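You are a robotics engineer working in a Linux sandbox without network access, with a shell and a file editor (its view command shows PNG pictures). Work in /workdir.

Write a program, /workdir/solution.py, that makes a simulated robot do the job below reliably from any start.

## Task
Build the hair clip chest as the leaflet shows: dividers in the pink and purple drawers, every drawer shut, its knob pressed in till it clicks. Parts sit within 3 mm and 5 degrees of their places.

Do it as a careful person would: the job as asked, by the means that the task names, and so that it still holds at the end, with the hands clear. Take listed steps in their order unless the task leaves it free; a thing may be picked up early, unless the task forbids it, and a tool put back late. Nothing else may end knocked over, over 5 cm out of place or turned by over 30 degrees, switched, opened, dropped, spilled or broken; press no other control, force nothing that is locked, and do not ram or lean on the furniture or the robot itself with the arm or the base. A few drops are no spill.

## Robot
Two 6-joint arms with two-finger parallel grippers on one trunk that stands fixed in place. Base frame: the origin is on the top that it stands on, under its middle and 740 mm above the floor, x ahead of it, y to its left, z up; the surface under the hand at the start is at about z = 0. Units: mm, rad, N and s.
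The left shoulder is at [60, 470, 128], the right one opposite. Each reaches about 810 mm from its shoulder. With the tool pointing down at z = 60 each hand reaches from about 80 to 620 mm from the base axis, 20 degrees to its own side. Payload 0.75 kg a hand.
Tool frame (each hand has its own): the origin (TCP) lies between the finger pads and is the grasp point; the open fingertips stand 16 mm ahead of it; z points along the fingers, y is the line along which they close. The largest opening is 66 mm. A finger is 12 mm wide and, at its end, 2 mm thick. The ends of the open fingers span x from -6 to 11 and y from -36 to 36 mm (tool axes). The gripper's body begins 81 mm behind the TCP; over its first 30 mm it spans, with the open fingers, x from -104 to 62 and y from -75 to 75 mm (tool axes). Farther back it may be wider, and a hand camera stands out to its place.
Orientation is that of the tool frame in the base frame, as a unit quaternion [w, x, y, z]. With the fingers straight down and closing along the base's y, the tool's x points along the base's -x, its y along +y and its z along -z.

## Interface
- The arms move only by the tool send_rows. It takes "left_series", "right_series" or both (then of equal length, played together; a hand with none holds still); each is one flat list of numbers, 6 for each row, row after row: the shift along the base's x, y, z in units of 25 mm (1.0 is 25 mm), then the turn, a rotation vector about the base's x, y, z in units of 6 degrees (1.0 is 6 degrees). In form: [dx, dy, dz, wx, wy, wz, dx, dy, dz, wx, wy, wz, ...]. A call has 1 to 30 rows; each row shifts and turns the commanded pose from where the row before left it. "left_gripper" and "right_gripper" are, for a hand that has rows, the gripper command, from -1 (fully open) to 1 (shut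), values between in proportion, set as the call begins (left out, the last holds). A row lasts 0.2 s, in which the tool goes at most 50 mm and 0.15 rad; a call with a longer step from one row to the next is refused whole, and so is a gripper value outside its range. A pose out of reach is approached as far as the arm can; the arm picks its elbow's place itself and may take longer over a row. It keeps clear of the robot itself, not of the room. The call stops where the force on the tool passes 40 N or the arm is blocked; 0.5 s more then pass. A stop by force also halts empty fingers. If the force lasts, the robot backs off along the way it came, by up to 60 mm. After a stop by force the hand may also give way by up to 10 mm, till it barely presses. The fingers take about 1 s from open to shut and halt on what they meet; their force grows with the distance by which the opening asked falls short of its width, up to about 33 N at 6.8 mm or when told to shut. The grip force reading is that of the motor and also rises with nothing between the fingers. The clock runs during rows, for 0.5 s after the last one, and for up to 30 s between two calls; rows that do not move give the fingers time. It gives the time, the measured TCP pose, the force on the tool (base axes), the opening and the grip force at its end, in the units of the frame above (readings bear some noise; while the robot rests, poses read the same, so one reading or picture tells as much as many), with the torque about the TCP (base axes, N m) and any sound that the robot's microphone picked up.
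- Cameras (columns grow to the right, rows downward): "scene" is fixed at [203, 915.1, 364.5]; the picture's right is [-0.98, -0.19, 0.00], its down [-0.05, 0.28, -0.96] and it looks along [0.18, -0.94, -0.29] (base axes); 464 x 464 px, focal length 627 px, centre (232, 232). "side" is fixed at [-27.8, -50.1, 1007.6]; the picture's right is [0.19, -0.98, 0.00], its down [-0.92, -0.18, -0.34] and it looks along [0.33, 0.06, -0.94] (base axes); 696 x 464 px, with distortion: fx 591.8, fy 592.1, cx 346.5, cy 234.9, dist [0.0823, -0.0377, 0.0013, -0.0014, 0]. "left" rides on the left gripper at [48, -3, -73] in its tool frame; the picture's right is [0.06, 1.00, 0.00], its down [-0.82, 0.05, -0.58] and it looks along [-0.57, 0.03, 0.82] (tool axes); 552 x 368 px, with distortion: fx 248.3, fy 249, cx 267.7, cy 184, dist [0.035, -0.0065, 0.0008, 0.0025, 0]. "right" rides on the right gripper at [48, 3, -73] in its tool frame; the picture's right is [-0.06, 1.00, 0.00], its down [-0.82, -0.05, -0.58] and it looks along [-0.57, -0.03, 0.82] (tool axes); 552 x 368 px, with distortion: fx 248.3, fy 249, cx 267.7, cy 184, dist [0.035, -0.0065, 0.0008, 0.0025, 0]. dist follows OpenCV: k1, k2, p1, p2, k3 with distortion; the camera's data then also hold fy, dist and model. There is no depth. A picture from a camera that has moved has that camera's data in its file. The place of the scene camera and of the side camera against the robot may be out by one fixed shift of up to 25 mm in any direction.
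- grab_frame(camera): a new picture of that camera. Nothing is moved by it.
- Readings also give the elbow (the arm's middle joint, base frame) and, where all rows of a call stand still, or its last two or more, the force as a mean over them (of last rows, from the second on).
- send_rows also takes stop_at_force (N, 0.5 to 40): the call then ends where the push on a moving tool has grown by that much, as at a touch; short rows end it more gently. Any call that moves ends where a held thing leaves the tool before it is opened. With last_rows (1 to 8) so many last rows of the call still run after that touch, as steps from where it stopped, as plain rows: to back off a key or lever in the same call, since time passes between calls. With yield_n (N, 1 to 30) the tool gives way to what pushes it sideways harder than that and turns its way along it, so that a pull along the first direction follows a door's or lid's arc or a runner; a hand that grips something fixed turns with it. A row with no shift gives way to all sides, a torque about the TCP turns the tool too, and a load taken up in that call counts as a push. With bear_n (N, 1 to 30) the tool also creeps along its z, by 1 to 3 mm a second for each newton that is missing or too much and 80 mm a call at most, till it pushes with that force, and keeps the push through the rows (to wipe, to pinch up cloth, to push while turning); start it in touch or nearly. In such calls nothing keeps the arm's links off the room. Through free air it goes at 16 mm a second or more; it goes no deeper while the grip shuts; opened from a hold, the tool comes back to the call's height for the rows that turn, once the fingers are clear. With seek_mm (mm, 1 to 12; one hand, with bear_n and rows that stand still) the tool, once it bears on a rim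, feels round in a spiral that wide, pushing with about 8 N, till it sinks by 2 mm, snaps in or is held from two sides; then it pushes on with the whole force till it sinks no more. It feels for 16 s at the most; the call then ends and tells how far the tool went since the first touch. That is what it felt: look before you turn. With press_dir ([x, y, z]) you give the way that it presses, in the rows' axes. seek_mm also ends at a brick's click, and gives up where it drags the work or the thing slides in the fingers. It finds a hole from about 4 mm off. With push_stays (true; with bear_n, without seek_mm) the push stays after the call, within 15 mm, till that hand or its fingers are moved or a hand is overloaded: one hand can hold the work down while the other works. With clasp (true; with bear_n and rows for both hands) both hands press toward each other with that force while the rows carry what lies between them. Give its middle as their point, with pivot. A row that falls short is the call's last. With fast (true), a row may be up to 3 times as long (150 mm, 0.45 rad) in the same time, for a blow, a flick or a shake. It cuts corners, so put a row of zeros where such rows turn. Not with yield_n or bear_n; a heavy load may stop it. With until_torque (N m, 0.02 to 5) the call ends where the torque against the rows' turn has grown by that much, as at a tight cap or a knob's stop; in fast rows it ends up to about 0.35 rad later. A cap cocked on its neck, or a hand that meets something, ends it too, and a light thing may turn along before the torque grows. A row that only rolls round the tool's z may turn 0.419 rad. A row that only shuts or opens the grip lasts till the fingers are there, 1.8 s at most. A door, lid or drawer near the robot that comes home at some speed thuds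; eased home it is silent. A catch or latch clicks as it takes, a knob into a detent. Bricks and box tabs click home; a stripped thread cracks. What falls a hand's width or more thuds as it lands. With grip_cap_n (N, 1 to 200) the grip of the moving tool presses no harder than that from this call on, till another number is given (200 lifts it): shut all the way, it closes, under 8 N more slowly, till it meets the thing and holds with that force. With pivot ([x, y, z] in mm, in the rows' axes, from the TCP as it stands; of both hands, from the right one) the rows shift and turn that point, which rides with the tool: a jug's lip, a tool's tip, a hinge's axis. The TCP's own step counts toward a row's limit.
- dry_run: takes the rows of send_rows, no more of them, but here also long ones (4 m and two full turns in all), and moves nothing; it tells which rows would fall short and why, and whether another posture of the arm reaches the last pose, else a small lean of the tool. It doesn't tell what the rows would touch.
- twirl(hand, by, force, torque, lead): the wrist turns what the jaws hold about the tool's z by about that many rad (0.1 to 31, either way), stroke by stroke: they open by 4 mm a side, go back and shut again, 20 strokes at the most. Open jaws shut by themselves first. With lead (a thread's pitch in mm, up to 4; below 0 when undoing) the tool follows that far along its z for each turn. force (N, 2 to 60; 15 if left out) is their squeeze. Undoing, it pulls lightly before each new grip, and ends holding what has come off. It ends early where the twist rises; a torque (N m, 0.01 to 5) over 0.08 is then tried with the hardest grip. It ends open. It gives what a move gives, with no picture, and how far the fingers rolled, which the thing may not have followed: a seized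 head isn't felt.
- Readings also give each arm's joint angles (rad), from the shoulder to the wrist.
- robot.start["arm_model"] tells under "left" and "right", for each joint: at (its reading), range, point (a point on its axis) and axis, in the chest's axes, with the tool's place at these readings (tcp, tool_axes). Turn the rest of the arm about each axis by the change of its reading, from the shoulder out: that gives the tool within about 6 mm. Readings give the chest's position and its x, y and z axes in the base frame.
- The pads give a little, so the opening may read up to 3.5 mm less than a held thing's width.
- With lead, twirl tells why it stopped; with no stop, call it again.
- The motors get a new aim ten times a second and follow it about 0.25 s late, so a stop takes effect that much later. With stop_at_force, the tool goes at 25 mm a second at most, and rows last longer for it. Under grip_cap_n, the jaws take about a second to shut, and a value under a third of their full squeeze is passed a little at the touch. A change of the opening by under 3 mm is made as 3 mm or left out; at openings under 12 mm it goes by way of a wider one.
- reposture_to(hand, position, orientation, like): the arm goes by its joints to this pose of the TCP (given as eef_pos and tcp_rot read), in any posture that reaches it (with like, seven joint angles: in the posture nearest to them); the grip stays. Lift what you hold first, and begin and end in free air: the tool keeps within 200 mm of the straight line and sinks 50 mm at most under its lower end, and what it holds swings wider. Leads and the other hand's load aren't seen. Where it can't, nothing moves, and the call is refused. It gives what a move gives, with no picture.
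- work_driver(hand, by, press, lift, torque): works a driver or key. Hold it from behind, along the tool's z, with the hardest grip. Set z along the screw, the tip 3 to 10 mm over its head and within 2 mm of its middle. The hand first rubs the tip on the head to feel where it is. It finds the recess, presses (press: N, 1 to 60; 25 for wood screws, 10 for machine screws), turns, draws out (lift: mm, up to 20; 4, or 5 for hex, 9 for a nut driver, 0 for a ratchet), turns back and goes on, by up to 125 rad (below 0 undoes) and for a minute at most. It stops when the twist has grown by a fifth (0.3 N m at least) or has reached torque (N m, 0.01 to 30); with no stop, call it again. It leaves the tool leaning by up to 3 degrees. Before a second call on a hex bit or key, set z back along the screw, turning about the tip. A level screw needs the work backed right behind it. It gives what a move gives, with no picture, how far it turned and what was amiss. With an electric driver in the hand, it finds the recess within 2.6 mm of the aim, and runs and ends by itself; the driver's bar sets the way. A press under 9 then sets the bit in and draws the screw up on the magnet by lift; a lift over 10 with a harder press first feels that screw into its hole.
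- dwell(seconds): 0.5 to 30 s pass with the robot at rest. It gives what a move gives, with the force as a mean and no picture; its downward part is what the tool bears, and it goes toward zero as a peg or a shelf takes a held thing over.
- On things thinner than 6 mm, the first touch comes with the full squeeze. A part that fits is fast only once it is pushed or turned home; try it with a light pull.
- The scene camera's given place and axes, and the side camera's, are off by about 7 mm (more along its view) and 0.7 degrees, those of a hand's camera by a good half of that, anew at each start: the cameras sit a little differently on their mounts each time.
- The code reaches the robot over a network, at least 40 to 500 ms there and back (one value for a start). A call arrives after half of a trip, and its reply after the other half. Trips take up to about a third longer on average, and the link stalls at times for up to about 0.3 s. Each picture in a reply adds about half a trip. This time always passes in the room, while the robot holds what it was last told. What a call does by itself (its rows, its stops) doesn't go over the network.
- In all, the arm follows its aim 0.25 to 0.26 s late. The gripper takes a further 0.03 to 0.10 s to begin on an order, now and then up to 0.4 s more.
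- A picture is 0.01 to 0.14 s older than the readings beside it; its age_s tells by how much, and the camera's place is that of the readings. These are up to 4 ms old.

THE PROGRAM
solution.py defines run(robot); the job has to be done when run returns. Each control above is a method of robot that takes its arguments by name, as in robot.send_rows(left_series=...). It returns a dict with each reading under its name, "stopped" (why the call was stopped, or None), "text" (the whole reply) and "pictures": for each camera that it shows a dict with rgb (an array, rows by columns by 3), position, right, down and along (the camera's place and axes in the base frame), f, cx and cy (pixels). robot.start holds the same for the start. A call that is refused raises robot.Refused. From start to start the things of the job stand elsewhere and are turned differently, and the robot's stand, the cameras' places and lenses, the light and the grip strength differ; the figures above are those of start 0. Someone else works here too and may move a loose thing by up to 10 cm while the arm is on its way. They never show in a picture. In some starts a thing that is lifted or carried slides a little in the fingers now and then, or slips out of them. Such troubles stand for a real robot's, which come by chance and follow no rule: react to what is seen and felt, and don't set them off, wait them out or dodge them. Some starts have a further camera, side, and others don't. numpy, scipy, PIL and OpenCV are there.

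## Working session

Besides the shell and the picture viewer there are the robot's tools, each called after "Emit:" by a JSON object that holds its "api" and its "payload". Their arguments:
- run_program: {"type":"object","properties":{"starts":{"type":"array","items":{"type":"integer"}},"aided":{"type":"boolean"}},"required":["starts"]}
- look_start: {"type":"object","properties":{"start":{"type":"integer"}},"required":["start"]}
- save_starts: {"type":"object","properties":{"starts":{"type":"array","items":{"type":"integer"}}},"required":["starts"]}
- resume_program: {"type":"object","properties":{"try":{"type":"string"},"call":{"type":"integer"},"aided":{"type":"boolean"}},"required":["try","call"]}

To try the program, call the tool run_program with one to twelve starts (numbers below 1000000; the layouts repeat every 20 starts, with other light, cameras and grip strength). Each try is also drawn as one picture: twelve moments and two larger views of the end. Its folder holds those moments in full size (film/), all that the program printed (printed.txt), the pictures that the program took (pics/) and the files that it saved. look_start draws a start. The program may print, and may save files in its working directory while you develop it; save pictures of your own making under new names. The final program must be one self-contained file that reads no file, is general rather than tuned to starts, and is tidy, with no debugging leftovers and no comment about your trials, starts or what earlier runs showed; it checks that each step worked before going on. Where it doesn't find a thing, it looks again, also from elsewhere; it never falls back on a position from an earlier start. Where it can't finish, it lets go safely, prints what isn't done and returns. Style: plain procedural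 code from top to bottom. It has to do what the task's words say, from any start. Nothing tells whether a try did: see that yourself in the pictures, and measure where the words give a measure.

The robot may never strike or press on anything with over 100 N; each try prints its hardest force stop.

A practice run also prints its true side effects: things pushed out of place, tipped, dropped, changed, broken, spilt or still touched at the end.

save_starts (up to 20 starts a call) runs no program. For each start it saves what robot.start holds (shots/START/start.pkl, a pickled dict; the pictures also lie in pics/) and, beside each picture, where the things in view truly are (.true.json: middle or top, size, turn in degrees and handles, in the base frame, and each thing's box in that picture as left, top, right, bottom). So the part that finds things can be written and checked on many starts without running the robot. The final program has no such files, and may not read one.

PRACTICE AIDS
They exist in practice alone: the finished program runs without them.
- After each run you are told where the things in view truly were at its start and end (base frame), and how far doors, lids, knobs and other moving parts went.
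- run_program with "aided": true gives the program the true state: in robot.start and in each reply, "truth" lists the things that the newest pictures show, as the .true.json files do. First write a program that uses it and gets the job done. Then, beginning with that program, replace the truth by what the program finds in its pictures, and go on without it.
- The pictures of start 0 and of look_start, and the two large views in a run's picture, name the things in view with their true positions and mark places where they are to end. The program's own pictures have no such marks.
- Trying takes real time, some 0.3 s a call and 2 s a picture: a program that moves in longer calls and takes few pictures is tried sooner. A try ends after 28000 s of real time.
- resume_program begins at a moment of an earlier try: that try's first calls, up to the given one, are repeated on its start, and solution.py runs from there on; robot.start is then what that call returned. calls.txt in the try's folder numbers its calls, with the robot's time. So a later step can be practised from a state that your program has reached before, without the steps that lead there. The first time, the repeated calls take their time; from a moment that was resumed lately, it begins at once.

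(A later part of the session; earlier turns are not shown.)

Emit:
{"api": "run_program", "payload": {"starts": [160,161,162,163,164,165,166,167,168,169,170,171]}}

```text
start 160: the program ran to its end; ended at 1276 s after 679 calls; force stops 0; side effects: none; picture: runs/059_start160/film.png
truly, at the start (base frame, mm): clip chest base middle [416.0, 26.0, 32.0], turned 11.0 degrees; chest tier middle [307.0, 385.0, 27.0], turned -90.0 degrees; chest tier middle [439.0, 385.0, 27.0], turned -90.0 degrees; chest top middle [454.0, 228.0, 22.0], turned -90.0 degrees; purple chest drawer middle [428.0, -230.0, 21.0], turned -90.0 degrees; white drawer divider middle [366.0, 283.0, 19.0], turned 0.0 degrees; purple chest drawer middle [308.0, -144.0, 21.0], turned -90.0 degrees; white drawer divider middle [366.0, 248.0, 19.0], turned 0.0 degrees; green chest drawer middle [308.0, -316.0, 21.0], turned -90.0 degrees; green chest drawer middle [428.0, -144.0, 21.0], turned -90.0 degrees; pink chest drawer middle [308.0, -230.0, 21.0], turned -90.0 degrees; white drawer divider middle [366.0, 213.0, 19.0], turned 0.0 degrees; pink chest drawer middle [428.0, -316.0, 21.0], turned -90.0 degrees; white drawer divider middle [366.0, 178.0, 19.0], turned 0.0 degrees; drawer knob middle [275.0, 270.0, 16.0], turned 90.0 degrees; drawer knob middle [275.0, 230.0, 16.0], turned 90.0 degrees
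truly, at the end (base frame, mm): clip chest base middle [350.0, -5.0, 32.0], turned -91.0 degrees; chest tier middle [350.0, -5.0, 80.0], turned -91.0 degrees; chest tier middle [350.0, -5.0, 119.0], turned -90.0 degrees; chest top middle [349.0, -5.0, 153.0], turned -90.0 degrees; purple chest drawer middle [348.0, -36.0, 39.0], turned -91.0 degrees; white drawer divider middle [350.0, -37.0, 118.0], turned 89.0 degrees; purple chest drawer middle [348.0, 27.0, 39.0], turned -90.0 degrees; white drawer divider middle [351.0, 27.0, 118.0], turned -90.0 degrees; green chest drawer middle [348.0, -36.0, 78.0], turned -91.0 degrees; green chest drawer middle [348.0, 27.0, 78.0], turned -91.0 degrees; pink chest drawer middle [348.0, 27.0, 117.0], turned -90.0 degrees; white drawer divider middle [350.0, -36.0, 40.0], turned 89.0 degrees; pink chest drawer middle [347.0, -37.0, 117.0], turned -90.0 degrees; white drawer divider middle [351.0, 26.0, 40.0], turned -90.0 degrees; drawer knob middle [295.0, -37.0, 117.0], turned -90.0 degrees; drawer knob middle [296.0, -36.0, 78.0], turned 89.0 degrees

start 161: the program ran to its end; ended at 1385 s after 753 calls; force stops 0; side effects: none; picture: runs/059_start161/film.png
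truly, at the start (base frame, mm): clip chest base middle [383.0, 27.0, 32.0], turned -76.0 degrees; chest tier middle [307.0, 385.0, 27.0], turned -90.0 degrees; chest tier middle [439.0, 385.0, 27.0], turned -90.0 degrees; chest top middle [454.0, 228.0, 22.0], turned -90.0 degrees; purple chest drawer middle [431.0, -226.0, 21.0], turned -89.0 degrees; white drawer divider middle [366.0, 283.0, 19.0], turned 0.0 degrees; purple chest drawer middle [309.0, -142.0, 21.0], turned -89.0 degrees; white drawer divider middle [366.0, 248.0, 19.0], turned 0.0 degrees; green chest drawer middle [312.0, -314.0, 21.0], turned -89.0 degrees; green chest drawer middle [429.0, -140.0, 21.0], turned -89.0 degrees; pink chest drawer middle [311.0, -228.0, 21.0], turned -89.0 degrees; white drawer divider middle [366.0, 213.0, 19.0], turned 0.0 degrees; pink chest drawer middle [432.0, -312.0, 21.0], turned -89.0 degrees; white drawer divider middle [366.0, 178.0, 19.0], turned 0.0 degrees; drawer knob middle [275.0, 270.0, 16.0], turned 90.0 degrees; drawer knob middle [275.0, 230.0, 16.0], turned 90.0 degrees
truly, at the end (base frame, mm): clip chest base middle [347.0, 0.0, 32.0], turned -89.0 degrees; chest tier middle [347.0, 0.0, 80.0], turned -89.0 degrees; chest tier middle [347.0, 0.0, 119.0], turned -89.0 degrees; chest top middle [347.0, 1.0, 153.0], turned -89.0 degrees; purple chest drawer middle [344.0, -32.0, 39.0], turned -90.0 degrees; white drawer divider middle [348.0, -31.0, 118.0], turned -89.0 degrees; purple chest drawer middle [344.0, 32.0, 39.0], turned -89.0 degrees; white drawer divider middle [347.0, 33.0, 118.0], turned -89.0 degrees; green chest drawer middle [345.0, -31.0, 78.0], turned -89.0 degrees; green chest drawer middle [344.0, 32.0, 78.0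], turned -89.0 degrees; pink chest drawer middle [344.0, 32.0, 117.0], turned -89.0 degrees; white drawer divider middle [347.0, -31.0, 40.0], turned -90.0 degrees; pink chest drawer middle [345.0, -31.0, 117.0], turned -90.0 degrees; white drawer divider middle [347.0, 32.0, 40.0], turned -89.0 degrees; drawer knob middle [293.0, -32.0, 117.0], turned -90.0 degrees; drawer knob middle [293.0, -32.0, 78.0], turned 91.0 degrees

start 162: the program ran to its end; ended at 264 s after 121 calls; force stops 0; side effects: dc drawer1 is still touched; picture: runs/059_start162/film.png
truly, at the start (base frame, mm): clip chest base middle [370.0, 22.0, 32.0], turned -113.0 degrees; chest tier middle [307.0, 385.0, 27.0], turned -90.0 degrees; chest tier middle [439.0, 385.0, 27.0], turned -90.0 degrees; chest top middle [454.0, 228.0, 22.0], turned -90.0 degrees; purple chest drawer middle [439.0, -238.0, 21.0], turned -90.0 degrees; white drawer divider middle [366.0, 283.0, 19.0], turned 0.0 degrees; purple chest drawer middle [319.0, -152.0, 21.0], turned -90.0 degrees; white drawer divider middle [366.0, 248.0, 19.0], turned 0.0 degrees; green chest drawer middle [319.0, -324.0, 21.0], turned -90.0 degrees; green chest drawer middle [439.0, -152.0, 21.0], turned -90.0 degrees; pink chest drawer middle [319.0, -238.0, 21.0], turned -90.0 degrees; white drawer divider middle [366.0, 213.0, 19.0], turned 0.0 degrees; pink chest drawer middle [439.0, -324.0, 21.0], turned -90.0 degrees; white drawer divider middle [366.0, 178.0, 19.0], turned 0.0 degrees; drawer knob middle [275.0, 270.0, 16.0], turned 90.0 degrees; drawer knob middle [275.0, 230.0, 16.0], turned 90.0 degrees
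truly, at the end (base frame, mm): clip chest base middle [370.0, 22.0, 32.0], turned -113.0 degrees; chest tier middle [337.0, 399.0, 27.0], turned -91.0 degrees; chest tier middle [441.0, 402.0, 27.0], turned -91.0 degrees; chest top middle [453.0, 245.0, 22.0], turned -91.0 degrees; purple chest drawer middle [439.0, -238.0, 21.0], turned -90.0 degrees; white drawer divider middle [366.0, 302.0, 19.0], turned -1.0 degrees; purple chest drawer middle [203.0, 420.0, 124.0], turned -89.0 degrees; white drawer divider middle [365.0, 267.0, 19.0], turned -1.0 degrees; green chest drawer middle [319.0, -324.0, 21.0], turned -90.0 degrees; green chest drawer middle [439.0, -152.0, 21.0], turned -90.0 degrees; pink chest drawer middle [319.0, -238.0, 21.0], turned -90.0 degrees; white drawer divider middle [365.0, 232.0, 19.0], turned -1.0 degrees; pink chest drawer middle [439.0, -324.0, 21.0], turned -90.0 degrees; white drawer divider middle [364.0, 197.0, 19.0], turned -1.0 degrees; drawer knob middle [275.0, 290.0, 16.0], turned 89.0 degrees; drawer knob middle [274.0, 250.0, 16.0], turned 89.0 degrees
Trouble: the arm fell short
Trouble: the arm fell short
Trouble: the arm fell short
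Trouble: the arm fell short
Trouble: the arm fell short
Trouble: the arm fell short
Trouble: the arm fell short
Not done: purple drawers, their dividers, first tier, green drawers, second tier, pink drawers, their dividers, top, knobs
Trouble: the arm fell short
Trouble: the arm fell short
Trouble: the arm fell short
Trouble: the arm fell short
Trouble: the arm fell short
Trouble: the arm fell short
Trouble: the arm fell short
The hands could not be cleared.

start 163: the program ran to its end; ended at 1326 s after 664 calls; force stops 0; side effects: none; picture: runs/059_start163/film.png
truly, at the start (base frame, mm): clip chest base middle [403.0, 19.0, 32.0], turned -83.0 degrees; chest tier middle [307.0, 385.0, 27.0], turned -90.0 degrees; chest tier middle [439.0, 385.0, 27.0], turned -90.0 degrees; chest top middle [454.0, 228.0, 22.0], turned -90.0 degrees; purple chest drawer middle [426.0, -240.0, 21.0], turned -95.0 degrees; white drawer divider middle [366.0, 283.0, 19.0], turned 0.0 degrees; purple chest drawer middle [314.0, -144.0, 21.0], turned -95.0 degrees; white drawer divider middle [366.0, 248.0, 19.0], turned 0.0 degrees; green chest drawer middle [299.0, -315.0, 21.0], turned -95.0 degrees; green chest drawer middle [434.0, -154.0, 21.0], turned -95.0 degrees; pink chest drawer middle [307.0, -230.0, 21.0], turned -95.0 degrees; white drawer divider middle [366.0, 213.0, 19.0], turned 0.0 degrees; pink chest drawer middle [419.0, -326.0, 21.0], turned -95.0 degrees; white drawer divider middle [366.0, 178.0, 19.0], turned 0.0 degrees; drawer knob middle [275.0, 270.0, 16.0], turned 90.0 degrees; drawer knob middle [275.0, 230.0, 16.0], turned 90.0 degrees
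truly, at the end (base frame, mm): clip chest base middle [348.0, -4.0, 32.0], turned -90.0 degrees; chest tier middle [348.0, -4.0, 80.0], turned -90.0 degrees; chest tier middle [349.0, -3.0, 119.0], turned -90.0 degrees; chest top middle [349.0, -3.0, 153.0], turned -90.0 degrees; purple chest drawer middle [345.0, -35.0, 39.0], turned -90.0 degrees; white drawer divider middle [349.0, -34.0, 118.0], turned -90.0 degrees; purple chest drawer middle [345.0, 28.0, 39.0], turned -90.0 degrees; white drawer divider middle [349.0, 28.0, 40.0], turned -90.0 degrees; green chest drawer middle [346.0, -35.0, 78.0], turned -90.0 degrees; green chest drawer middle [346.0, 28.0, 78.0], turned -90.0 degrees; pink chest drawer middle [346.0, 28.0, 117.0], turned -90.0 degrees; white drawer divider middle [349.0, 28.0, 118.0], turned -90.0 degrees; pink chest drawer middle [346.0, -34.0, 117.0], turned -90.0 degrees; white drawer divider middle [348.0, -35.0, 40.0], turned -90.0 degrees; drawer knob middle [294.0, -34.0, 117.0], turned 90.0 degrees; drawer knob middle [294.0, -35.0, 78.0], turned -90.0 degrees

start 164: the program ran to its end; ended at 2006 s after 761 calls; force stops 0; side effects: none; picture: runs/059_start164/film.png
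truly, at the start (base frame, mm): clip chest base middle [401.0, 36.0, 32.0], turned -166.0 degrees; chest tier middle [307.0, 385.0, 27.0], turned -90.0 degrees; chest tier middle [439.0, 385.0, 27.0], turned -90.0 degrees; chest top middle [454.0, 228.0, 22.0], turned -90.0 degrees; purple chest drawer middle [435.0, -258.0, 21.0], turned -88.0 degrees; white drawer divider middle [366.0, 283.0, 19.0], turned 0.0 degrees; purple chest drawer middle [313.0, -176.0, 21.0], turned -88.0 degrees; white drawer divider middle [366.0, 248.0, 19.0], turned 0.0 degrees; green chest drawer middle [318.0, -348.0, 21.0], turned -88.0 degrees; green chest drawer middle [432.0, -172.0, 21.0], turned -88.0 degrees; pink chest drawer middle [315.0, -262.0, 21.0], turned -88.0 degrees; white drawer divider middle [366.0, 213.0, 19.0], turned 0.0 degrees; pink chest drawer middle [438.0, -344.0, 21.0], turned -88.0 degrees; white drawer divider middle [366.0, 178.0, 19.0], turned 0.0 degrees; drawer knob middle [275.0, 270.0, 16.0], turned 90.0 degrees; drawer knob middle [275.0, 230.0, 16.0], turned 90.0 degrees
truly, at the end (base frame, mm): clip chest base middle [392.0, -3.0, 32.0], turned -100.0 degrees; chest tier middle [392.0, -3.0, 80.0], turned -100.0 degrees; chest tier middle [392.0, -2.0, 119.0], turned -100.0 degrees; chest top middle [454.0, 229.0, 22.0], turned -90.0 degrees; purple chest drawer middle [383.0, -34.0, 39.0], turned -101.0 degrees; white drawer divider middle [366.0, 284.0, 19.0], turned 0.0 degrees; purple chest drawer middle [395.0, 28.0, 39.0], turned -100.0 degrees; white drawer divider middle [366.0, 249.0, 19.0], turned 0.0 degrees; green chest drawer middle [385.0, -33.0, 78.0], turned -100.0 degrees; green chest drawer middle [395.0, 29.0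, 78.0], turned -100.0 degrees; pink chest drawer middle [246.0, 21.0, 17.0], turned -99.0 degrees; white drawer divider middle [386.0, -34.0, 40.0], turned 79.0 degrees; pink chest drawer middle [438.0, -344.0, 21.0], turned -88.0 degrees; white drawer divider middle [397.0, 27.0, 40.0], turned 80.0 degrees; drawer knob middle [275.0, 271.0, 16.0], turned 90.0 degrees; drawer knob middle [275.0, 231.0, 16.0], turned 90.0 degrees
Trouble: green 2 sticks
Trouble: green 2 is not where it was
Trouble: no pink part can be taken
Trouble: no pink part can be taken
Trouble: no pink part can be taken
Trouble: no pink part can be taken
Trouble: no pink part can be taken
Not done: pink drawers, their dividers, top, knobs

start 165: the program ran to its end; ended at 1451 s after 691 calls; force stops 0; side effects: none; picture: runs/059_start165/film.png
truly, at the start (base frame, mm): clip chest base middle [362.0, 29.0, 32.0], turned -142.0 degrees; chest tier middle [307.0, 385.0, 27.0], turned -90.0 degrees; chest tier middle [439.0, 385.0, 27.0], turned -90.0 degrees; chest top middle [454.0, 228.0, 22.0], turned -90.0 degrees; purple chest drawer middle [434.0, -249.0, 21.0], turned -87.0 degrees; white drawer divider middle [366.0, 283.0, 19.0], turned 0.0 degrees; purple chest drawer middle [309.0, -170.0, 21.0], turned -87.0 degrees; white drawer divider middle [366.0, 248.0, 19.0], turned 0.0 degrees; green chest drawer middle [319.0, -342.0, 21.0], turned -87.0 degrees; green chest drawer middle [429.0, -163.0, 21.0], turned -87.0 degrees; pink chest drawer middle [314.0, -256.0, 21.0], turned -87.0 degrees; white drawer divider middle [366.0, 213.0, 19.0], turned 0.0 degrees; pink chest drawer middle [439.0, -335.0, 21.0], turned -87.0 degrees; white drawer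 divider middle [366.0, 178.0, 19.0], turned 0.0 degrees; drawer knob middle [275.0, 270.0, 16.0], turned 90.0 degrees; drawer knob middle [275.0, 230.0, 16.0], turned 90.0 degrees
truly, at the end (base frame, mm): clip chest base middle [354.0, -2.0, 32.0], turned -90.0 degrees; chest tier middle [353.0, -1.0, 80.0], turned -90.0 degrees; chest tier middle [353.0, -1.0, 119.0], turned -90.0 degrees; chest top middle [353.0, -1.0, 153.0], turned -90.0 degrees; purple chest drawer middle [351.0, -33.0, 39.0], turned -90.0 degrees; white drawer divider middle [354.0, -33.0, 118.0], turned -89.0 degrees; purple chest drawer middle [351.0, 30.0, 39.0], turned -90.0 degrees; white drawer divider middle [354.0, 30.0, 118.0], turned -90.0 degrees; green chest drawer middle [351.0, -33.0, 78.0], turned -89.0 degrees; green chest drawer middle [351.0, 30.0, 78.0], turned -89.0 degrees; pink chest drawer middle [351.0, 31.0, 117.0], turned -90.0 degrees; white drawer divider middle [354.0, -33.0, 40.0], turned -89.0 degrees; pink chest drawer middle [351.0, -33.0, 117.0], turned -90.0 degrees; white drawer divider middle [354.0, 30.0, 40.0], turned 91.0 degrees; drawer knob middle [299.0, -34.0, 117.0], turned -90.0 degrees; drawer knob middle [299.0, -33.0, 78.0], turned 91.0 degrees

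start 166: the program ran to its end; ended at 1449 s after 693 calls; force stops 0; side effects: none; picture: runs/059_start166/film.png
truly, at the start (base frame, mm): clip chest base middle [395.0, 9.0, 32.0], turned -95.0 degrees; chest tier middle [307.0, 385.0, 27.0], turned -90.0 degrees; chest tier middle [439.0, 385.0, 27.0], turned -90.0 degrees; chest top middle [454.0, 228.0, 22.0], turned -90.0 degrees; purple chest drawer middle [430.0, -241.0, 21.0], turned -92.0 degrees; white drawer divider middle [366.0, 283.0, 19.0], turned 0.0 degrees; purple chest drawer middle [313.0, -152.0, 21.0], turned -92.0 degrees; white drawer divider middle [366.0, 248.0, 19.0], turned 0.0 degrees; green chest drawer middle [308.0, -324.0, 21.0], turned -92.0 degrees; green chest drawer middle [433.0, -155.0, 21.0], turned -92.0 degrees; pink chest drawer middle [311.0, -238.0, 21.0], turned -92.0 degrees; white drawer divider middle [366.0, 213.0, 19.0], turned 0.0 degrees; pink chest drawer middle [428.0, -327.0, 21.0], turned -92.0 degrees; white drawer divider middle [366.0, 178.0, 19.0], turned 0.0 degrees; drawer knob middle [275.0, 270.0, 16.0], turned 90.0 degrees; drawer knob middle [275.0, 230.0, 16.0], turned 90.0 degrees
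truly, at the end (base frame, mm): clip chest base middle [345.0, -1.0, 32.0], turned -90.0 degrees; chest tier middle [345.0, -1.0, 80.0], turned -90.0 degrees; chest tier middle [346.0, -1.0, 119.0], turned -90.0 degrees; chest top middle [346.0, -1.0, 153.0], turned -90.0 degrees; purple chest drawer middle [343.0, -33.0, 39.0], turned -90.0 degrees; white drawer divider middle [346.0, -32.0, 118.0], turned 91.0 degrees; purple chest drawer middle [343.0, 31.0, 39.0], turned -90.0 degrees; white drawer divider middle [346.0, 31.0, 118.0], turned 91.0 degrees; green chest drawer middle [343.0, -32.0, 78.0], turned -89.0 degrees; green chest drawer middle [343.0, 31.0, 78.0], turned -89.0 degrees; pink chest drawer middle [343.0, 30.0, 117.0], turned -89.0 degrees; white drawer divider middle [346.0, -32.0, 40.0], turned -90.0 degrees; pink chest drawer middle [344.0, -32.0, 117.0], turned -89.0 degrees; white drawer divider middle [346.0, 31.0, 40.0], turned -90.0 degrees; drawer knob middle [292.0, -33.0, 117.0], turned 91.0 degrees; drawer knob middle [291.0, -33.0, 78.0], turned -89.0 degrees
Trouble: base is not where it was
Trouble: stopped in row 6 (right hand): the held thing left the tool; the commanded pose is now the measured one

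start 167: the program ran to its end; ended at 1456 s after 689 calls; force stops 0; side effects: none; picture: runs/059_start167/film.png
truly, at the start (base frame, mm): clip chest base middle [382.0, 32.0, 32.0], turned -167.0 degrees; chest tier middle [307.0, 385.0, 27.0], turned -90.0 degrees; chest tier middle [439.0, 385.0, 27.0], turned -90.0 degrees; chest top middle [454.0, 228.0, 22.0], turned -90.0 degrees; purple chest drawer middle [421.0, -236.0, 21.0], turned -91.0 degrees; white drawer divider middle [366.0, 283.0, 19.0], turned 0.0 degrees; purple chest drawer middle [303.0, -148.0, 21.0], turned -91.0 degrees; white drawer divider middle [366.0, 248.0, 19.0], turned 0.0 degrees; green chest drawer middle [300.0, -320.0, 21.0], turned -91.0 degrees; green chest drawer middle [423.0, -150.0, 21.0], turned -91.0 degrees; pink chest drawer middle [301.0, -234.0, 21.0], turned -91.0 degrees; white drawer divider middle [366.0, 213.0, 19.0], turned 0.0 degrees; pink chest drawer middle [420.0, -322.0, 21.0], turned -91.0 degrees; white drawer divider middle [366.0, 178.0, 19.0], turned 0.0 degrees; drawer knob middle [275.0, 270.0, 16.0], turned 90.0 degrees; drawer knob middle [275.0, 230.0, 16.0], turned 90.0 degrees
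truly, at the end (base frame, mm): clip chest base middle [346.0, 4.0, 32.0], turned -89.0 degrees; chest tier middle [346.0, 5.0, 80.0], turned -90.0 degrees; chest tier middle [346.0, 5.0, 119.0], turned -90.0 degrees; chest top middle [346.0, 5.0, 153.0], turned -90.0 degrees; purple chest drawer middle [344.0, -27.0, 39.0], turned -89.0 degrees; purple chest drawer middle [343.0, 36.0, 39.0], turned -89.0 degrees; green chest drawer middle [344.0, -27.0, 78.0], turned -89.0 degrees; green chest drawer middle [343.0, 36.0, 78.0], turned -90.0 degrees; pink chest drawer middle [344.0, 37.0, 117.0], turned -89.0 degrees; white drawer divider middle [347.0, -27.0, 40.0], turned -89.0 degrees; pink chest drawer middle [344.0, -27.0, 117.0], turned -90.0 degrees; white drawer divider middle [346.0, 35.0, 40.0], turned 90.0 degrees; drawer knob middle [292.0, -27.0, 117.0], turned 91.0 degrees; drawer knob middle [292.0, -27.0, 78.0], turned -89.0 degrees; drawer knob middle [292.0, -27.0, 39.0], turned 91.0 degrees; drawer knob middle [292.0, 36.0, 117.0], turned -89.0 degrees
Trouble: pink 1 is not where it was

start 168: the program ran to its end; ended at 1389 s after 696 calls; force stops 0; side effects: none; picture: runs/059_start168/film.png
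truly, at the start (base frame, mm): clip chest base middle [419.0, 45.0, 32.0], turned -6.0 degrees; chest tier middle [307.0, 385.0, 27.0], turned -90.0 degrees; chest tier middle [439.0, 385.0, 27.0], turned -90.0 degrees; chest top middle [454.0, 228.0, 22.0], turned -90.0 degrees; purple chest drawer middle [430.0, -247.0, 21.0], turned -93.0 degrees; white drawer divider middle [366.0, 283.0, 19.0], turned 0.0 degrees; purple chest drawer middle [314.0, -155.0, 21.0], turned -93.0 degrees; white drawer divider middle [366.0, 248.0, 19.0], turned 0.0 degrees; green chest drawer middle [306.0, -327.0, 21.0], turned -93.0 degrees; green chest drawer middle [434.0, -161.0, 21.0], turned -93.0 degrees; pink chest drawer middle [310.0, -241.0, 21.0], turned -93.0 degrees; white drawer divider middle [366.0, 213.0, 19.0], turned 0.0 degrees; pink chest drawer middle [426.0, -333.0, 21.0], turned -93.0 degrees; white drawer divider middle [366.0, 178.0, 19.0], turned 0.0 degrees; drawer knob middle [275.0, 270.0, 16.0], turned 90.0 degrees; drawer knob middle [275.0, 230.0, 16.0], turned 90.0 degrees
truly, at the end (base frame, mm): clip chest base middle [346.0, 2.0, 32.0], turned -89.0 degrees; chest tier middle [346.0, 2.0, 80.0], turned -89.0 degrees; chest tier middle [346.0, 3.0, 119.0], turned -89.0 degrees; chest top middle [346.0, 3.0, 153.0], turned -89.0 degrees; purple chest drawer middle [344.0, -29.0, 39.0], turned -89.0 degrees; white drawer divider middle [348.0, -30.0, 118.0], turned 91.0 degrees; purple chest drawer middle [343.0, 34.0, 39.0], turned -89.0 degrees; white drawer divider middle [346.0, 34.0, 118.0], turned 91.0 degrees; green chest drawer middle [344.0, -29.0, 78.0], turned -89.0 degrees; green chest drawer middle [343.0, 34.0, 78.0], turned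 -89.0 degrees; pink chest drawer middle [344.0, 34.0, 117.0], turned -89.0 degrees; white drawer divider middle [347.0, -29.0, 40.0], turned 91.0 degrees; pink chest drawer middle [345.0, -30.0, 117.0], turned -89.0 degrees; white drawer divider middle [346.0, 34.0, 40.0], turned 91.0 degrees; drawer knob middle [293.0, -31.0, 117.0], turned 91.0 degrees; drawer knob middle [292.0, -30.0, 78.0], turned -89.0 degrees
Trouble: base is not where it was

start 169: the program ran to its end; ended at 1570 s after 776 calls; force stops 0; side effects: none; picture: runs/059_start169/film.png
truly, at the start (base frame, mm): clip chest base middle [369.0, 22.0, 32.0], turned 36.0 degrees; chest tier middle [306.0, 405.0, 27.0], turned -1.0 degrees; chest tier middle [439.0, 385.0, 27.0], turned -90.0 degrees; chest top middle [454.0, 228.0, 22.0], turned -90.0 degrees; purple chest drawer middle [422.0, -247.0, 21.0], turned -85.0 degrees; white drawer divider middle [366.0, 283.0, 19.0], turned 0.0 degrees; purple chest drawer middle [295.0, -171.0, 21.0], turned -85.0 degrees; white drawer divider middle [366.0, 248.0, 19.0], turned 0.0 degrees; green chest drawer middle [309.0, -343.0, 21.0], turned -85.0 degrees; green chest drawer middle [414.0, -161.0, 21.0], turned -85.0 degrees; pink chest drawer middle [302.0, -257.0, 21.0], turned -85.0 degrees; white drawer divider middle [366.0, 213.0, 19.0], turned 0.0 degrees; pink chest drawer middle [429.0, -333.0, 21.0], turned -85.0 degrees; white drawer divider middle [366.0, 178.0, 19.0], turned 0.0 degrees; drawer knob middle [322.0, 314.0, 12.0], turned 32.0 degrees; drawer knob middle [289.0, 320.0, 12.0], turned 68.0 degrees
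truly, at the end (base frame, mm): clip chest base middle [337.0, -4.0, 32.0], turned -89.0 degrees; chest tier middle [337.0, -4.0, 80.0], turned -89.0 degrees; chest tier middle [337.0, -3.0, 119.0], turned -89.0 degrees; chest top middle [338.0, -3.0, 153.0], turned -89.0 degrees; purple chest drawer middle [335.0, -35.0, 39.0], turned -89.0 degrees; purple chest drawer middle [334.0, 28.0, 39.0], turned -89.0 degrees; white drawer divider middle [337.0, 29.0, 118.0], turned 91.0 degrees; green chest drawer middle [335.0, -35.0, 78.0], turned -89.0 degrees; green chest drawer middle [335.0, 28.0, 78.0], turned -89.0 degrees; pink chest drawer middle [335.0, 29.0, 117.0], turned -89.0 degrees; white drawer divider middle [337.0, -35.0, 40.0], turned 91.0 degrees; pink chest drawer middle [335.0, -35.0, 117.0], turned -89.0 degrees; white drawer divider middle [337.0, 28.0, 40.0], turned -89.0 degrees; drawer knob middle [283.0, -35.0, 117.0], turned 91.0 degrees; drawer knob middle [283.0, 28.0, 117.0], turned 91.0 degrees; drawer knob middle [283.0, -36.0, 39.0], turned -89.0 degrees

start 170: the program ran to its end; ended at 1584 s after 729 calls; force stops 0; side effects: none; picture: runs/059_start170/film.png
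truly, at the start (base frame, mm): clip chest base middle [390.0, -69.0, 32.0], turned -167.0 degrees; chest tier middle [307.0, 285.0, 27.0], turned -90.0 degrees; chest tier middle [439.0, 285.0, 27.0], turned -90.0 degrees; chest top middle [454.0, 128.0, 22.0], turned -90.0 degrees; purple chest drawer middle [439.0, -347.0, 21.0], turned -90.0 degrees; white drawer divider middle [366.0, 183.0, 19.0], turned 0.0 degrees; purple chest drawer middle [319.0, -260.0, 21.0], turned -90.0 degrees; white drawer divider middle [366.0, 148.0, 19.0], turned 0.0 degrees; green chest drawer middle [318.0, -432.0, 21.0], turned -90.0 degrees; green chest drawer middle [439.0, -261.0, 21.0], turned -90.0 degrees; pink chest drawer middle [319.0, -346.0, 21.0], turned -90.0 degrees; white drawer divider middle [366.0, 113.0, 19.0], turned 0.0 degrees; pink chest drawer middle [438.0, -433.0, 21.0], turned -90.0 degrees; white drawer divider middle [366.0, 78.0, 19.0], turned 0.0 degrees; drawer knob middle [275.0, 170.0, 16.0], turned 90.0 degrees; drawer knob middle [275.0, 130.0, 16.0], turned 90.0 degrees
truly, at the end (base frame, mm): clip chest base middle [341.0, -52.0, 32.0], turned -105.0 degrees; chest tier middle [341.0, -52.0, 80.0], turned -105.0 degrees; chest tier middle [341.0, -52.0, 119.0], turned -105.0 degrees; chest top middle [340.0, -53.0, 153.0], turned -105.0 degrees; purple chest drawer middle [330.0, -82.0, 39.0], turned -104.0 degrees; white drawer divider middle [333.0, -83.0, 118.0], turned 75.0 degrees; purple chest drawer middle [346.0, -20.0, 39.0], turned -104.0 degrees; white drawer divider middle [349.0, -22.0, 118.0], turned -105.0 degrees; green chest drawer middle [330.0, -82.0, 78.0], turned -105.0 degrees; green chest drawer middle [346.0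, -21.0, 78.0], turned -104.0 degrees; pink chest drawer middle [346.0, -21.0, 117.0], turned -105.0 degrees; white drawer divider middle [333.0, -83.0, 40.0], turned 76.0 degrees; pink chest drawer middle [330.0, -82.0, 117.0], turned -105.0 degrees; white drawer divider middle [349.0, -21.0, 40.0], turned 75.0 degrees; drawer knob middle [280.0, -69.0, 117.0], turned 75.0 degrees; drawer knob middle [280.0, -69.0, 78.0], turned -105.0 degrees

start 171: the program ran to its end; ended at 1439 s after 684 calls; force stops 0; side effects: none; picture: runs/059_start171/film.png
truly, at the start (base frame, mm): clip chest base middle [338.0, 28.0, 32.0], turned -96.0 degrees; chest tier middle [257.0, 385.0, 27.0], turned -90.0 degrees; chest tier middle [389.0, 385.0, 27.0], turned -90.0 degrees; chest top middle [404.0, 228.0, 22.0], turned -90.0 degrees; purple chest drawer middle [381.0, -267.0, 21.0], turned -87.0 degrees; white drawer divider middle [316.0, 283.0, 19.0], turned 0.0 degrees; purple chest drawer middle [257.0, -188.0, 21.0], turned -87.0 degrees; white drawer divider middle [316.0, 248.0, 19.0], turned 0.0 degrees; green chest drawer middle [266.0, -360.0, 21.0], turned -87.0 degrees; green chest drawer middle [376.0, -182.0, 21.0], turned -87.0 degrees; pink chest drawer middle [261.0, -274.0, 21.0], turned -87.0 degrees; white drawer divider middle [316.0, 213.0, 19.0], turned 0.0 degrees; pink chest drawer middle [386.0, -353.0, 21.0], turned -87.0 degrees; white drawer divider middle [316.0, 178.0, 19.0], turned 0.0 degrees; drawer knob middle [225.0, 270.0, 16.0], turned 90.0 degrees; drawer knob middle [225.0, 230.0, 16.0], turned 90.0 degrees
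truly, at the end (base frame, mm): clip chest base middle [341.0, -3.0, 32.0], turned -90.0 degrees; chest tier middle [342.0, -2.0, 80.0], turned -90.0 degrees; chest tier middle [342.0, -2.0, 119.0], turned -90.0 degrees; chest top middle [342.0, -2.0, 153.0], turned -89.0 degrees; purple chest drawer middle [339.0, -34.0, 39.0], turned -89.0 degrees; white drawer divider middle [342.0, -33.0, 118.0], turned 90.0 degrees; purple chest drawer middle [339.0, 29.0, 39.0], turned -89.0 degrees; white drawer divider middle [343.0, 30.0, 118.0], turned 91.0 degrees; green chest drawer middle [340.0, -33.0, 78.0], turned -89.0 degrees; green chest drawer middle [339.0, 29.0, 78.0], turned -90.0 degrees; pink chest drawer middle [339.0, 30.0, 117.0], turned -89.0 degrees; white drawer divider middle [342.0, -35.0, 40.0], turned -89.0 degrees; pink chest drawer middle [340.0, -33.0, 117.0], turned -90.0 degrees; white drawer divider middle [341.0, 30.0, 40.0], turned -89.0 degrees; drawer knob middle [288.0, 30.0, 117.0], turned -89.0 degrees; drawer knob middle [287.0, 29.0, 78.0], turned -90.0 degrees
Trouble: base is not where it was
```

View /workdir/runs/059_start162/film.png

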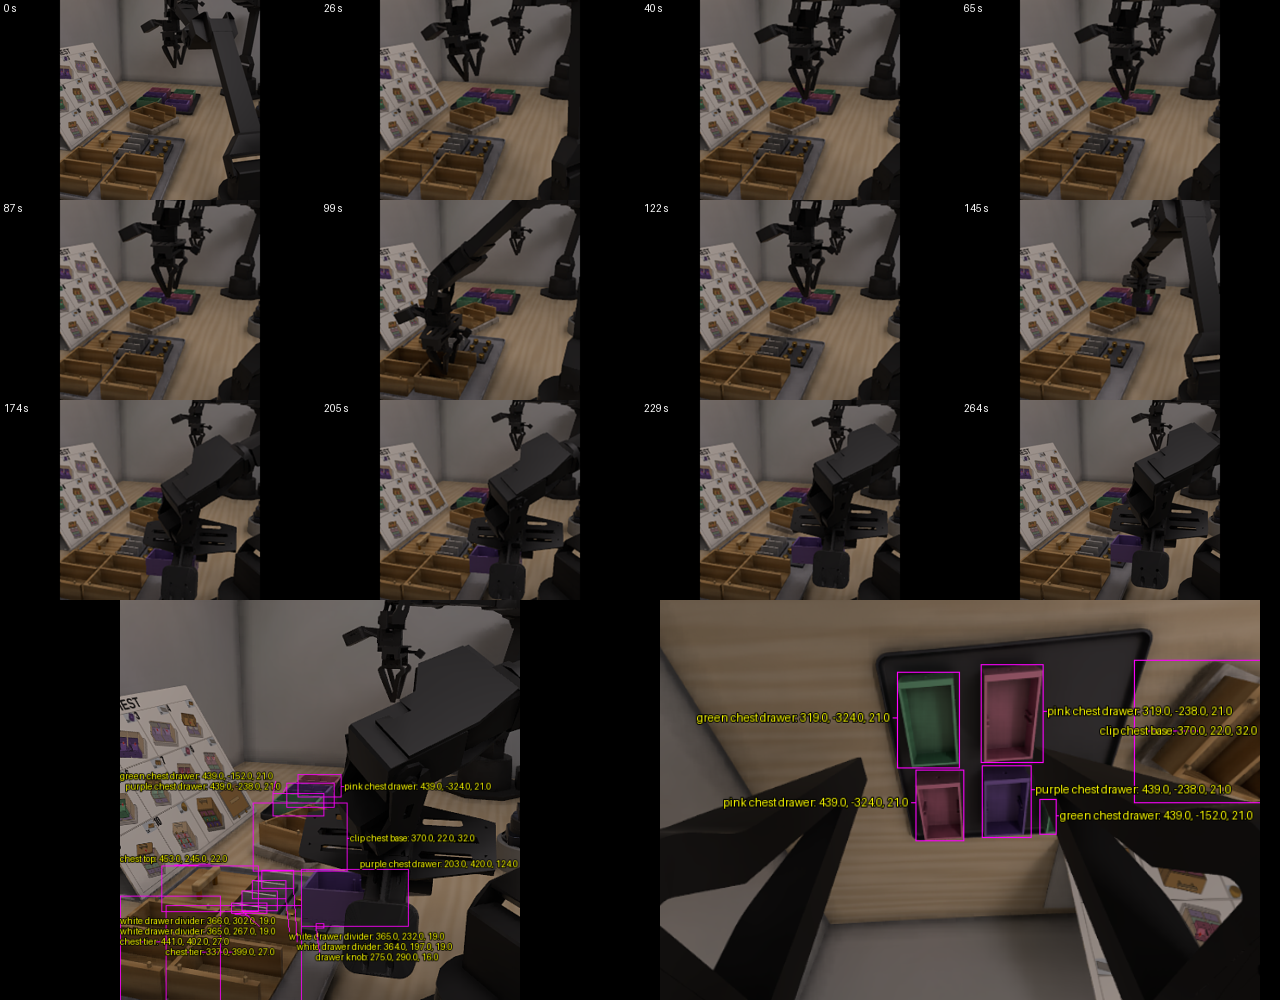

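```bash
cd /workdir; ls runs/059_start162 runs/059_start162/pics | head -80; cut -c1-200 runs/059_start162/calls.txt | head -130
```

```text
runs/059_start162:
calls.txt
film
film.png
pics
printed.txt
solution.py

runs/059_start162/pics:
000_left.json
000_left.png
000_right.json
000_right.png
000_scene.json
000_scene.png
000_side.json
000_side.png
008_left.json
008_left.png
011_left.json
011_left.png
014_left.json
014_left.png
018_right.json
018_right.png
021_right.json
021_right.png
024_right.json
024_right.png
028_left.json
028_left.png
033_right.json
033_right.png
037_left.json
037_left.png
041_left.json
041_left.png
054_left.json
054_left.png
058_right.json
058_right.png
062_left.json
062_left.png
066_left.json
066_left.png
1 1.9 s reposture_to
2 2.9 s reposture_to
3 7.5 s send_rows
4 10.5 s send_rows
5 13.4 s send_rows
6 13.7 s grab_frame
7 25.8 s send_rows
8 26.1 s grab_frame
9 32.1 s send_rows
10 32.4 s grab_frame
11 40.1 s send_rows
12 43.9 s send_rows
13 44.2 s grab_frame
14 52.2 s send_rows
15 52.5 s grab_frame
16 60.1 s send_rows
17 60.3 s grab_frame
18 65.2 s send_rows
19 67.9 s send_rows
20 68.2 s grab_frame
21 73.3 s send_rows
22 79.0 s send_rows
23 79.3 s grab_frame
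24 87.1 s send_rows
25 90.3 s send_rows
26 90.6 s grab_frame
27 92.8 s send_rows
28 95.0 s send_rows
29 95.2 s grab_frame
30 98.7 s send_rows
31 100.5 s send_rows
32 104.5 s send_rows
33 106.1 s send_rows
34 108.0 s send_rows
35 109.8 s send_rows
36 112.0 s send_rows
37 115.0 s send_rows
38 116.6 s send_rows
39 116.9 s grab_frame
40 121.5 s send_rows
41 124.7 s send_rows
42 125.0 s grab_frame
43 137.6 s send_rows
44 142.8 s send_rows
45 143.1 s grab_frame
46 145.2 s send_rows
47 147.6 s send_rows
48 147.9 s grab_frame
49 150.5 s send_rows
50 151.9 s send_rows
51 153.6 s send_rows
52 155.2 s send_rows
53 157.6 s send_rows
54 164.5 s send_rows
55 165.5 s send_rows
56 167.3 s dwell
57 169.1 s send_rows
58 170.1 s reposture_to
59 171.9 s send_rows
60 172.9 s reposture_to
61 174.1 s send_rows
62 175.9 s dwell
63 177.7 s send_rows
64 178.7 s reposture_to
65 180.5 s send_rows
66 181.5 s reposture_to
67 182.7 s send_rows
68 183.9 s send_rows
69 185.7 s dwell
70 187.5 s send_rows
71 188.5 s reposture_to
72 190.3 s send_rows
73 191.3 s reposture_to
74 193.7 s send_rows
75 194.9 s send_rows
76 196.7 s dwell
77 198.6 s send_rows
78 199.6 s reposture_to
79 201.4 s send_rows
80 202.4 s reposture_to
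81 203.8 s send_rows
82 205.1 s send_rows
83 206.8 s dwell
84 208.6 s send_rows
85 209.7 s reposture_to
86 211.4 s send_rows
87 212.4 s reposture_to
88 213.7 s send_rows
89 215.4 s dwell
90 217.2 s send_rows
91 218.2 s reposture_to
92 220.1 s send_rows
93 221.0 s reposture_to
94 223.4 s send_rows
95 224.7 s send_rows
96 226.4 s dwell
97 228.2 s send_rows
98 229.2 s reposture_to
99 231.1 s send_rows
100 232.1 s reposture_to
101 233.5 s send_rows
102 234.7 s send_rows
103 236.4 s dwell
104 238.2 s send_rows
105 239.2 s reposture_to
106 241.0 s send_rows
107 242.0 s reposture_to
108 243.4 s send_rows
109 245.2 s dwell
110 247.1 s send_rows
111 248.1 s reposture_to
112 249.9 s send_rows
113 250.9 s reposture_to
114 253.4 s send_rows
115 254.8 s send_rows
116 256.0 s send_rows
117 257.8 s dwell
118 259.6 s send_rows
119 260.6 s reposture_to
120 262.4 s send_rows
121 263.4 s reposture_to
```

```bash
cd /workdir; ls dev; cat dev/mshow.py; cat dev/mk.sh; cat dev/x3.py 2>/dev/null | head -60
```

```text
__pycache__
an2.py
an3.py
an4.py
an5.py
an_move.py
ask1.py
ask2.py
ask3.py
brief.py
bund.py
cal1.pkl
cal1.py
cal2.py
col1.py
dbg.py
dry.py
dry.sh
ed.py
final.py
fing1.py
fing2.pkl
fing2.py
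fing3.py
fit1.pkl
fit1.py
fit2.pkl
fit2.py
fit2d.pkl
fit2t.pkl
fr1.py
fr2.py
fr3.py
fr4.py
fr5.py
fr6.py
k1.py
k10.py
k11.py
k12.py
k13.py
k14.py
k15.py
k16.py
k17.py
k18.py
k2.py
k20.py
k21.py
k22.py
k23.py
k24.py
k3.py
k4.py
k5.py
k6.py
k7.py
k8.py
k9.py
lib.py
mk.sh
mshow.py
p1.py
p2.py
p3.py
p4.py
p5.py
p6.py
plot.py
rect1.py
rib.py
rib2.pkl
rib2.py
rib3.py
rp1.py
rp2.py
s1.py
s2.py
s3.py
s4.py
s5.py
show.py
stat.py
t.py
t_move.py
t_move2.py
tp1.py
tv1.py
v0.py
x1.py
x10.py
x2.py
x3.py
x4.py
x5.py
x6.py
x7.py
x8.py
x9.py
zoom.py
import sys,glob,cv2,numpy as np
ims=[]
for a in sys.argv[1:]:
    r,n=a.split(':');d=glob.glob('/workdir/runs/%s*'%r)[0]
    im=cv2.resize(cv2.imread('%s/%04d.jpg'%(d,int(n))),None,fx=.9,fy=.9,interpolation=cv2.INTER_AREA)
    cv2.putText(im,a,(5,485),0,.6,(255,255,255),2);ims.append(im)
ims+=[ims[0]*0]*(len(ims)%2)
cv2.imwrite('/workdir/v/a.jpg',np.vstack([np.hstack(ims[i:i+2]) for i in range(0,len(ims),2)]))
#!/bin/bash
cd /workdir; cat src/[a-y]_*.py dev/dbg.py dev/$1.py > solution.py; python3 -m py_compile solution.py
RESUME=('042_start95',32)
UNTIL=None
class Halt(BaseException): pass
_attempt,_run,_take=attempt,run,take_command
DONE=[];STEP=[0]
def attempt(robot,step,*a):
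    k=STEP[0];STEP[0]+=1
    if k<len(DONE): return DONE[k]
    r=_attempt(robot,step,*a);DONE.append(r)
    log('== %d %s %s at call %d t=%.0f cpu=%.0f'%(k,step.__name__,r,robot.n,robot.t,time.process_time()))
    pickle.dump(dict(arms=arms,parts=parts,belief=belief,strays=strays,n=robot.n,done=DONE),open('cp_%d.pk'%k,'wb'))
    if k==UNTIL: raise Halt
    return r
def run(robot):
    try:
        if robot.start['t']>1:
            path='/workdir/runs/%s/cp_%d.pk'%RESUME
            robot=resume(robot,path);DONE.extend(pickle.load(open(path,'rb'))['done'])
            try: build(robot,list(range(9)))
            except (Trouble,robot.Refused) as e: print('Not done',e)
            attempt(robot,clear_hands)
        else: _run(Proxy(robot))
    except Halt: pass
```

```bash
cd /workdir; python3 - <<'E'
import cv2,numpy as np
fs=['008_left','011_left','014_left','018_right','028_left','033_right']
ims=[cv2.imread('runs/059_start162/pics/%s.png'%f) for f in fs]
for f,i in zip(fs,ims): cv2.putText(i,f,(5,15),0,.5,(0,255,255),1)
cv2.imwrite('v/a.jpg',np.vstack([np.hstack(ims[:2]),np.hstack(ims[2:4]),np.hstack(ims[4:])]))
E
```

```text
(no output)
```

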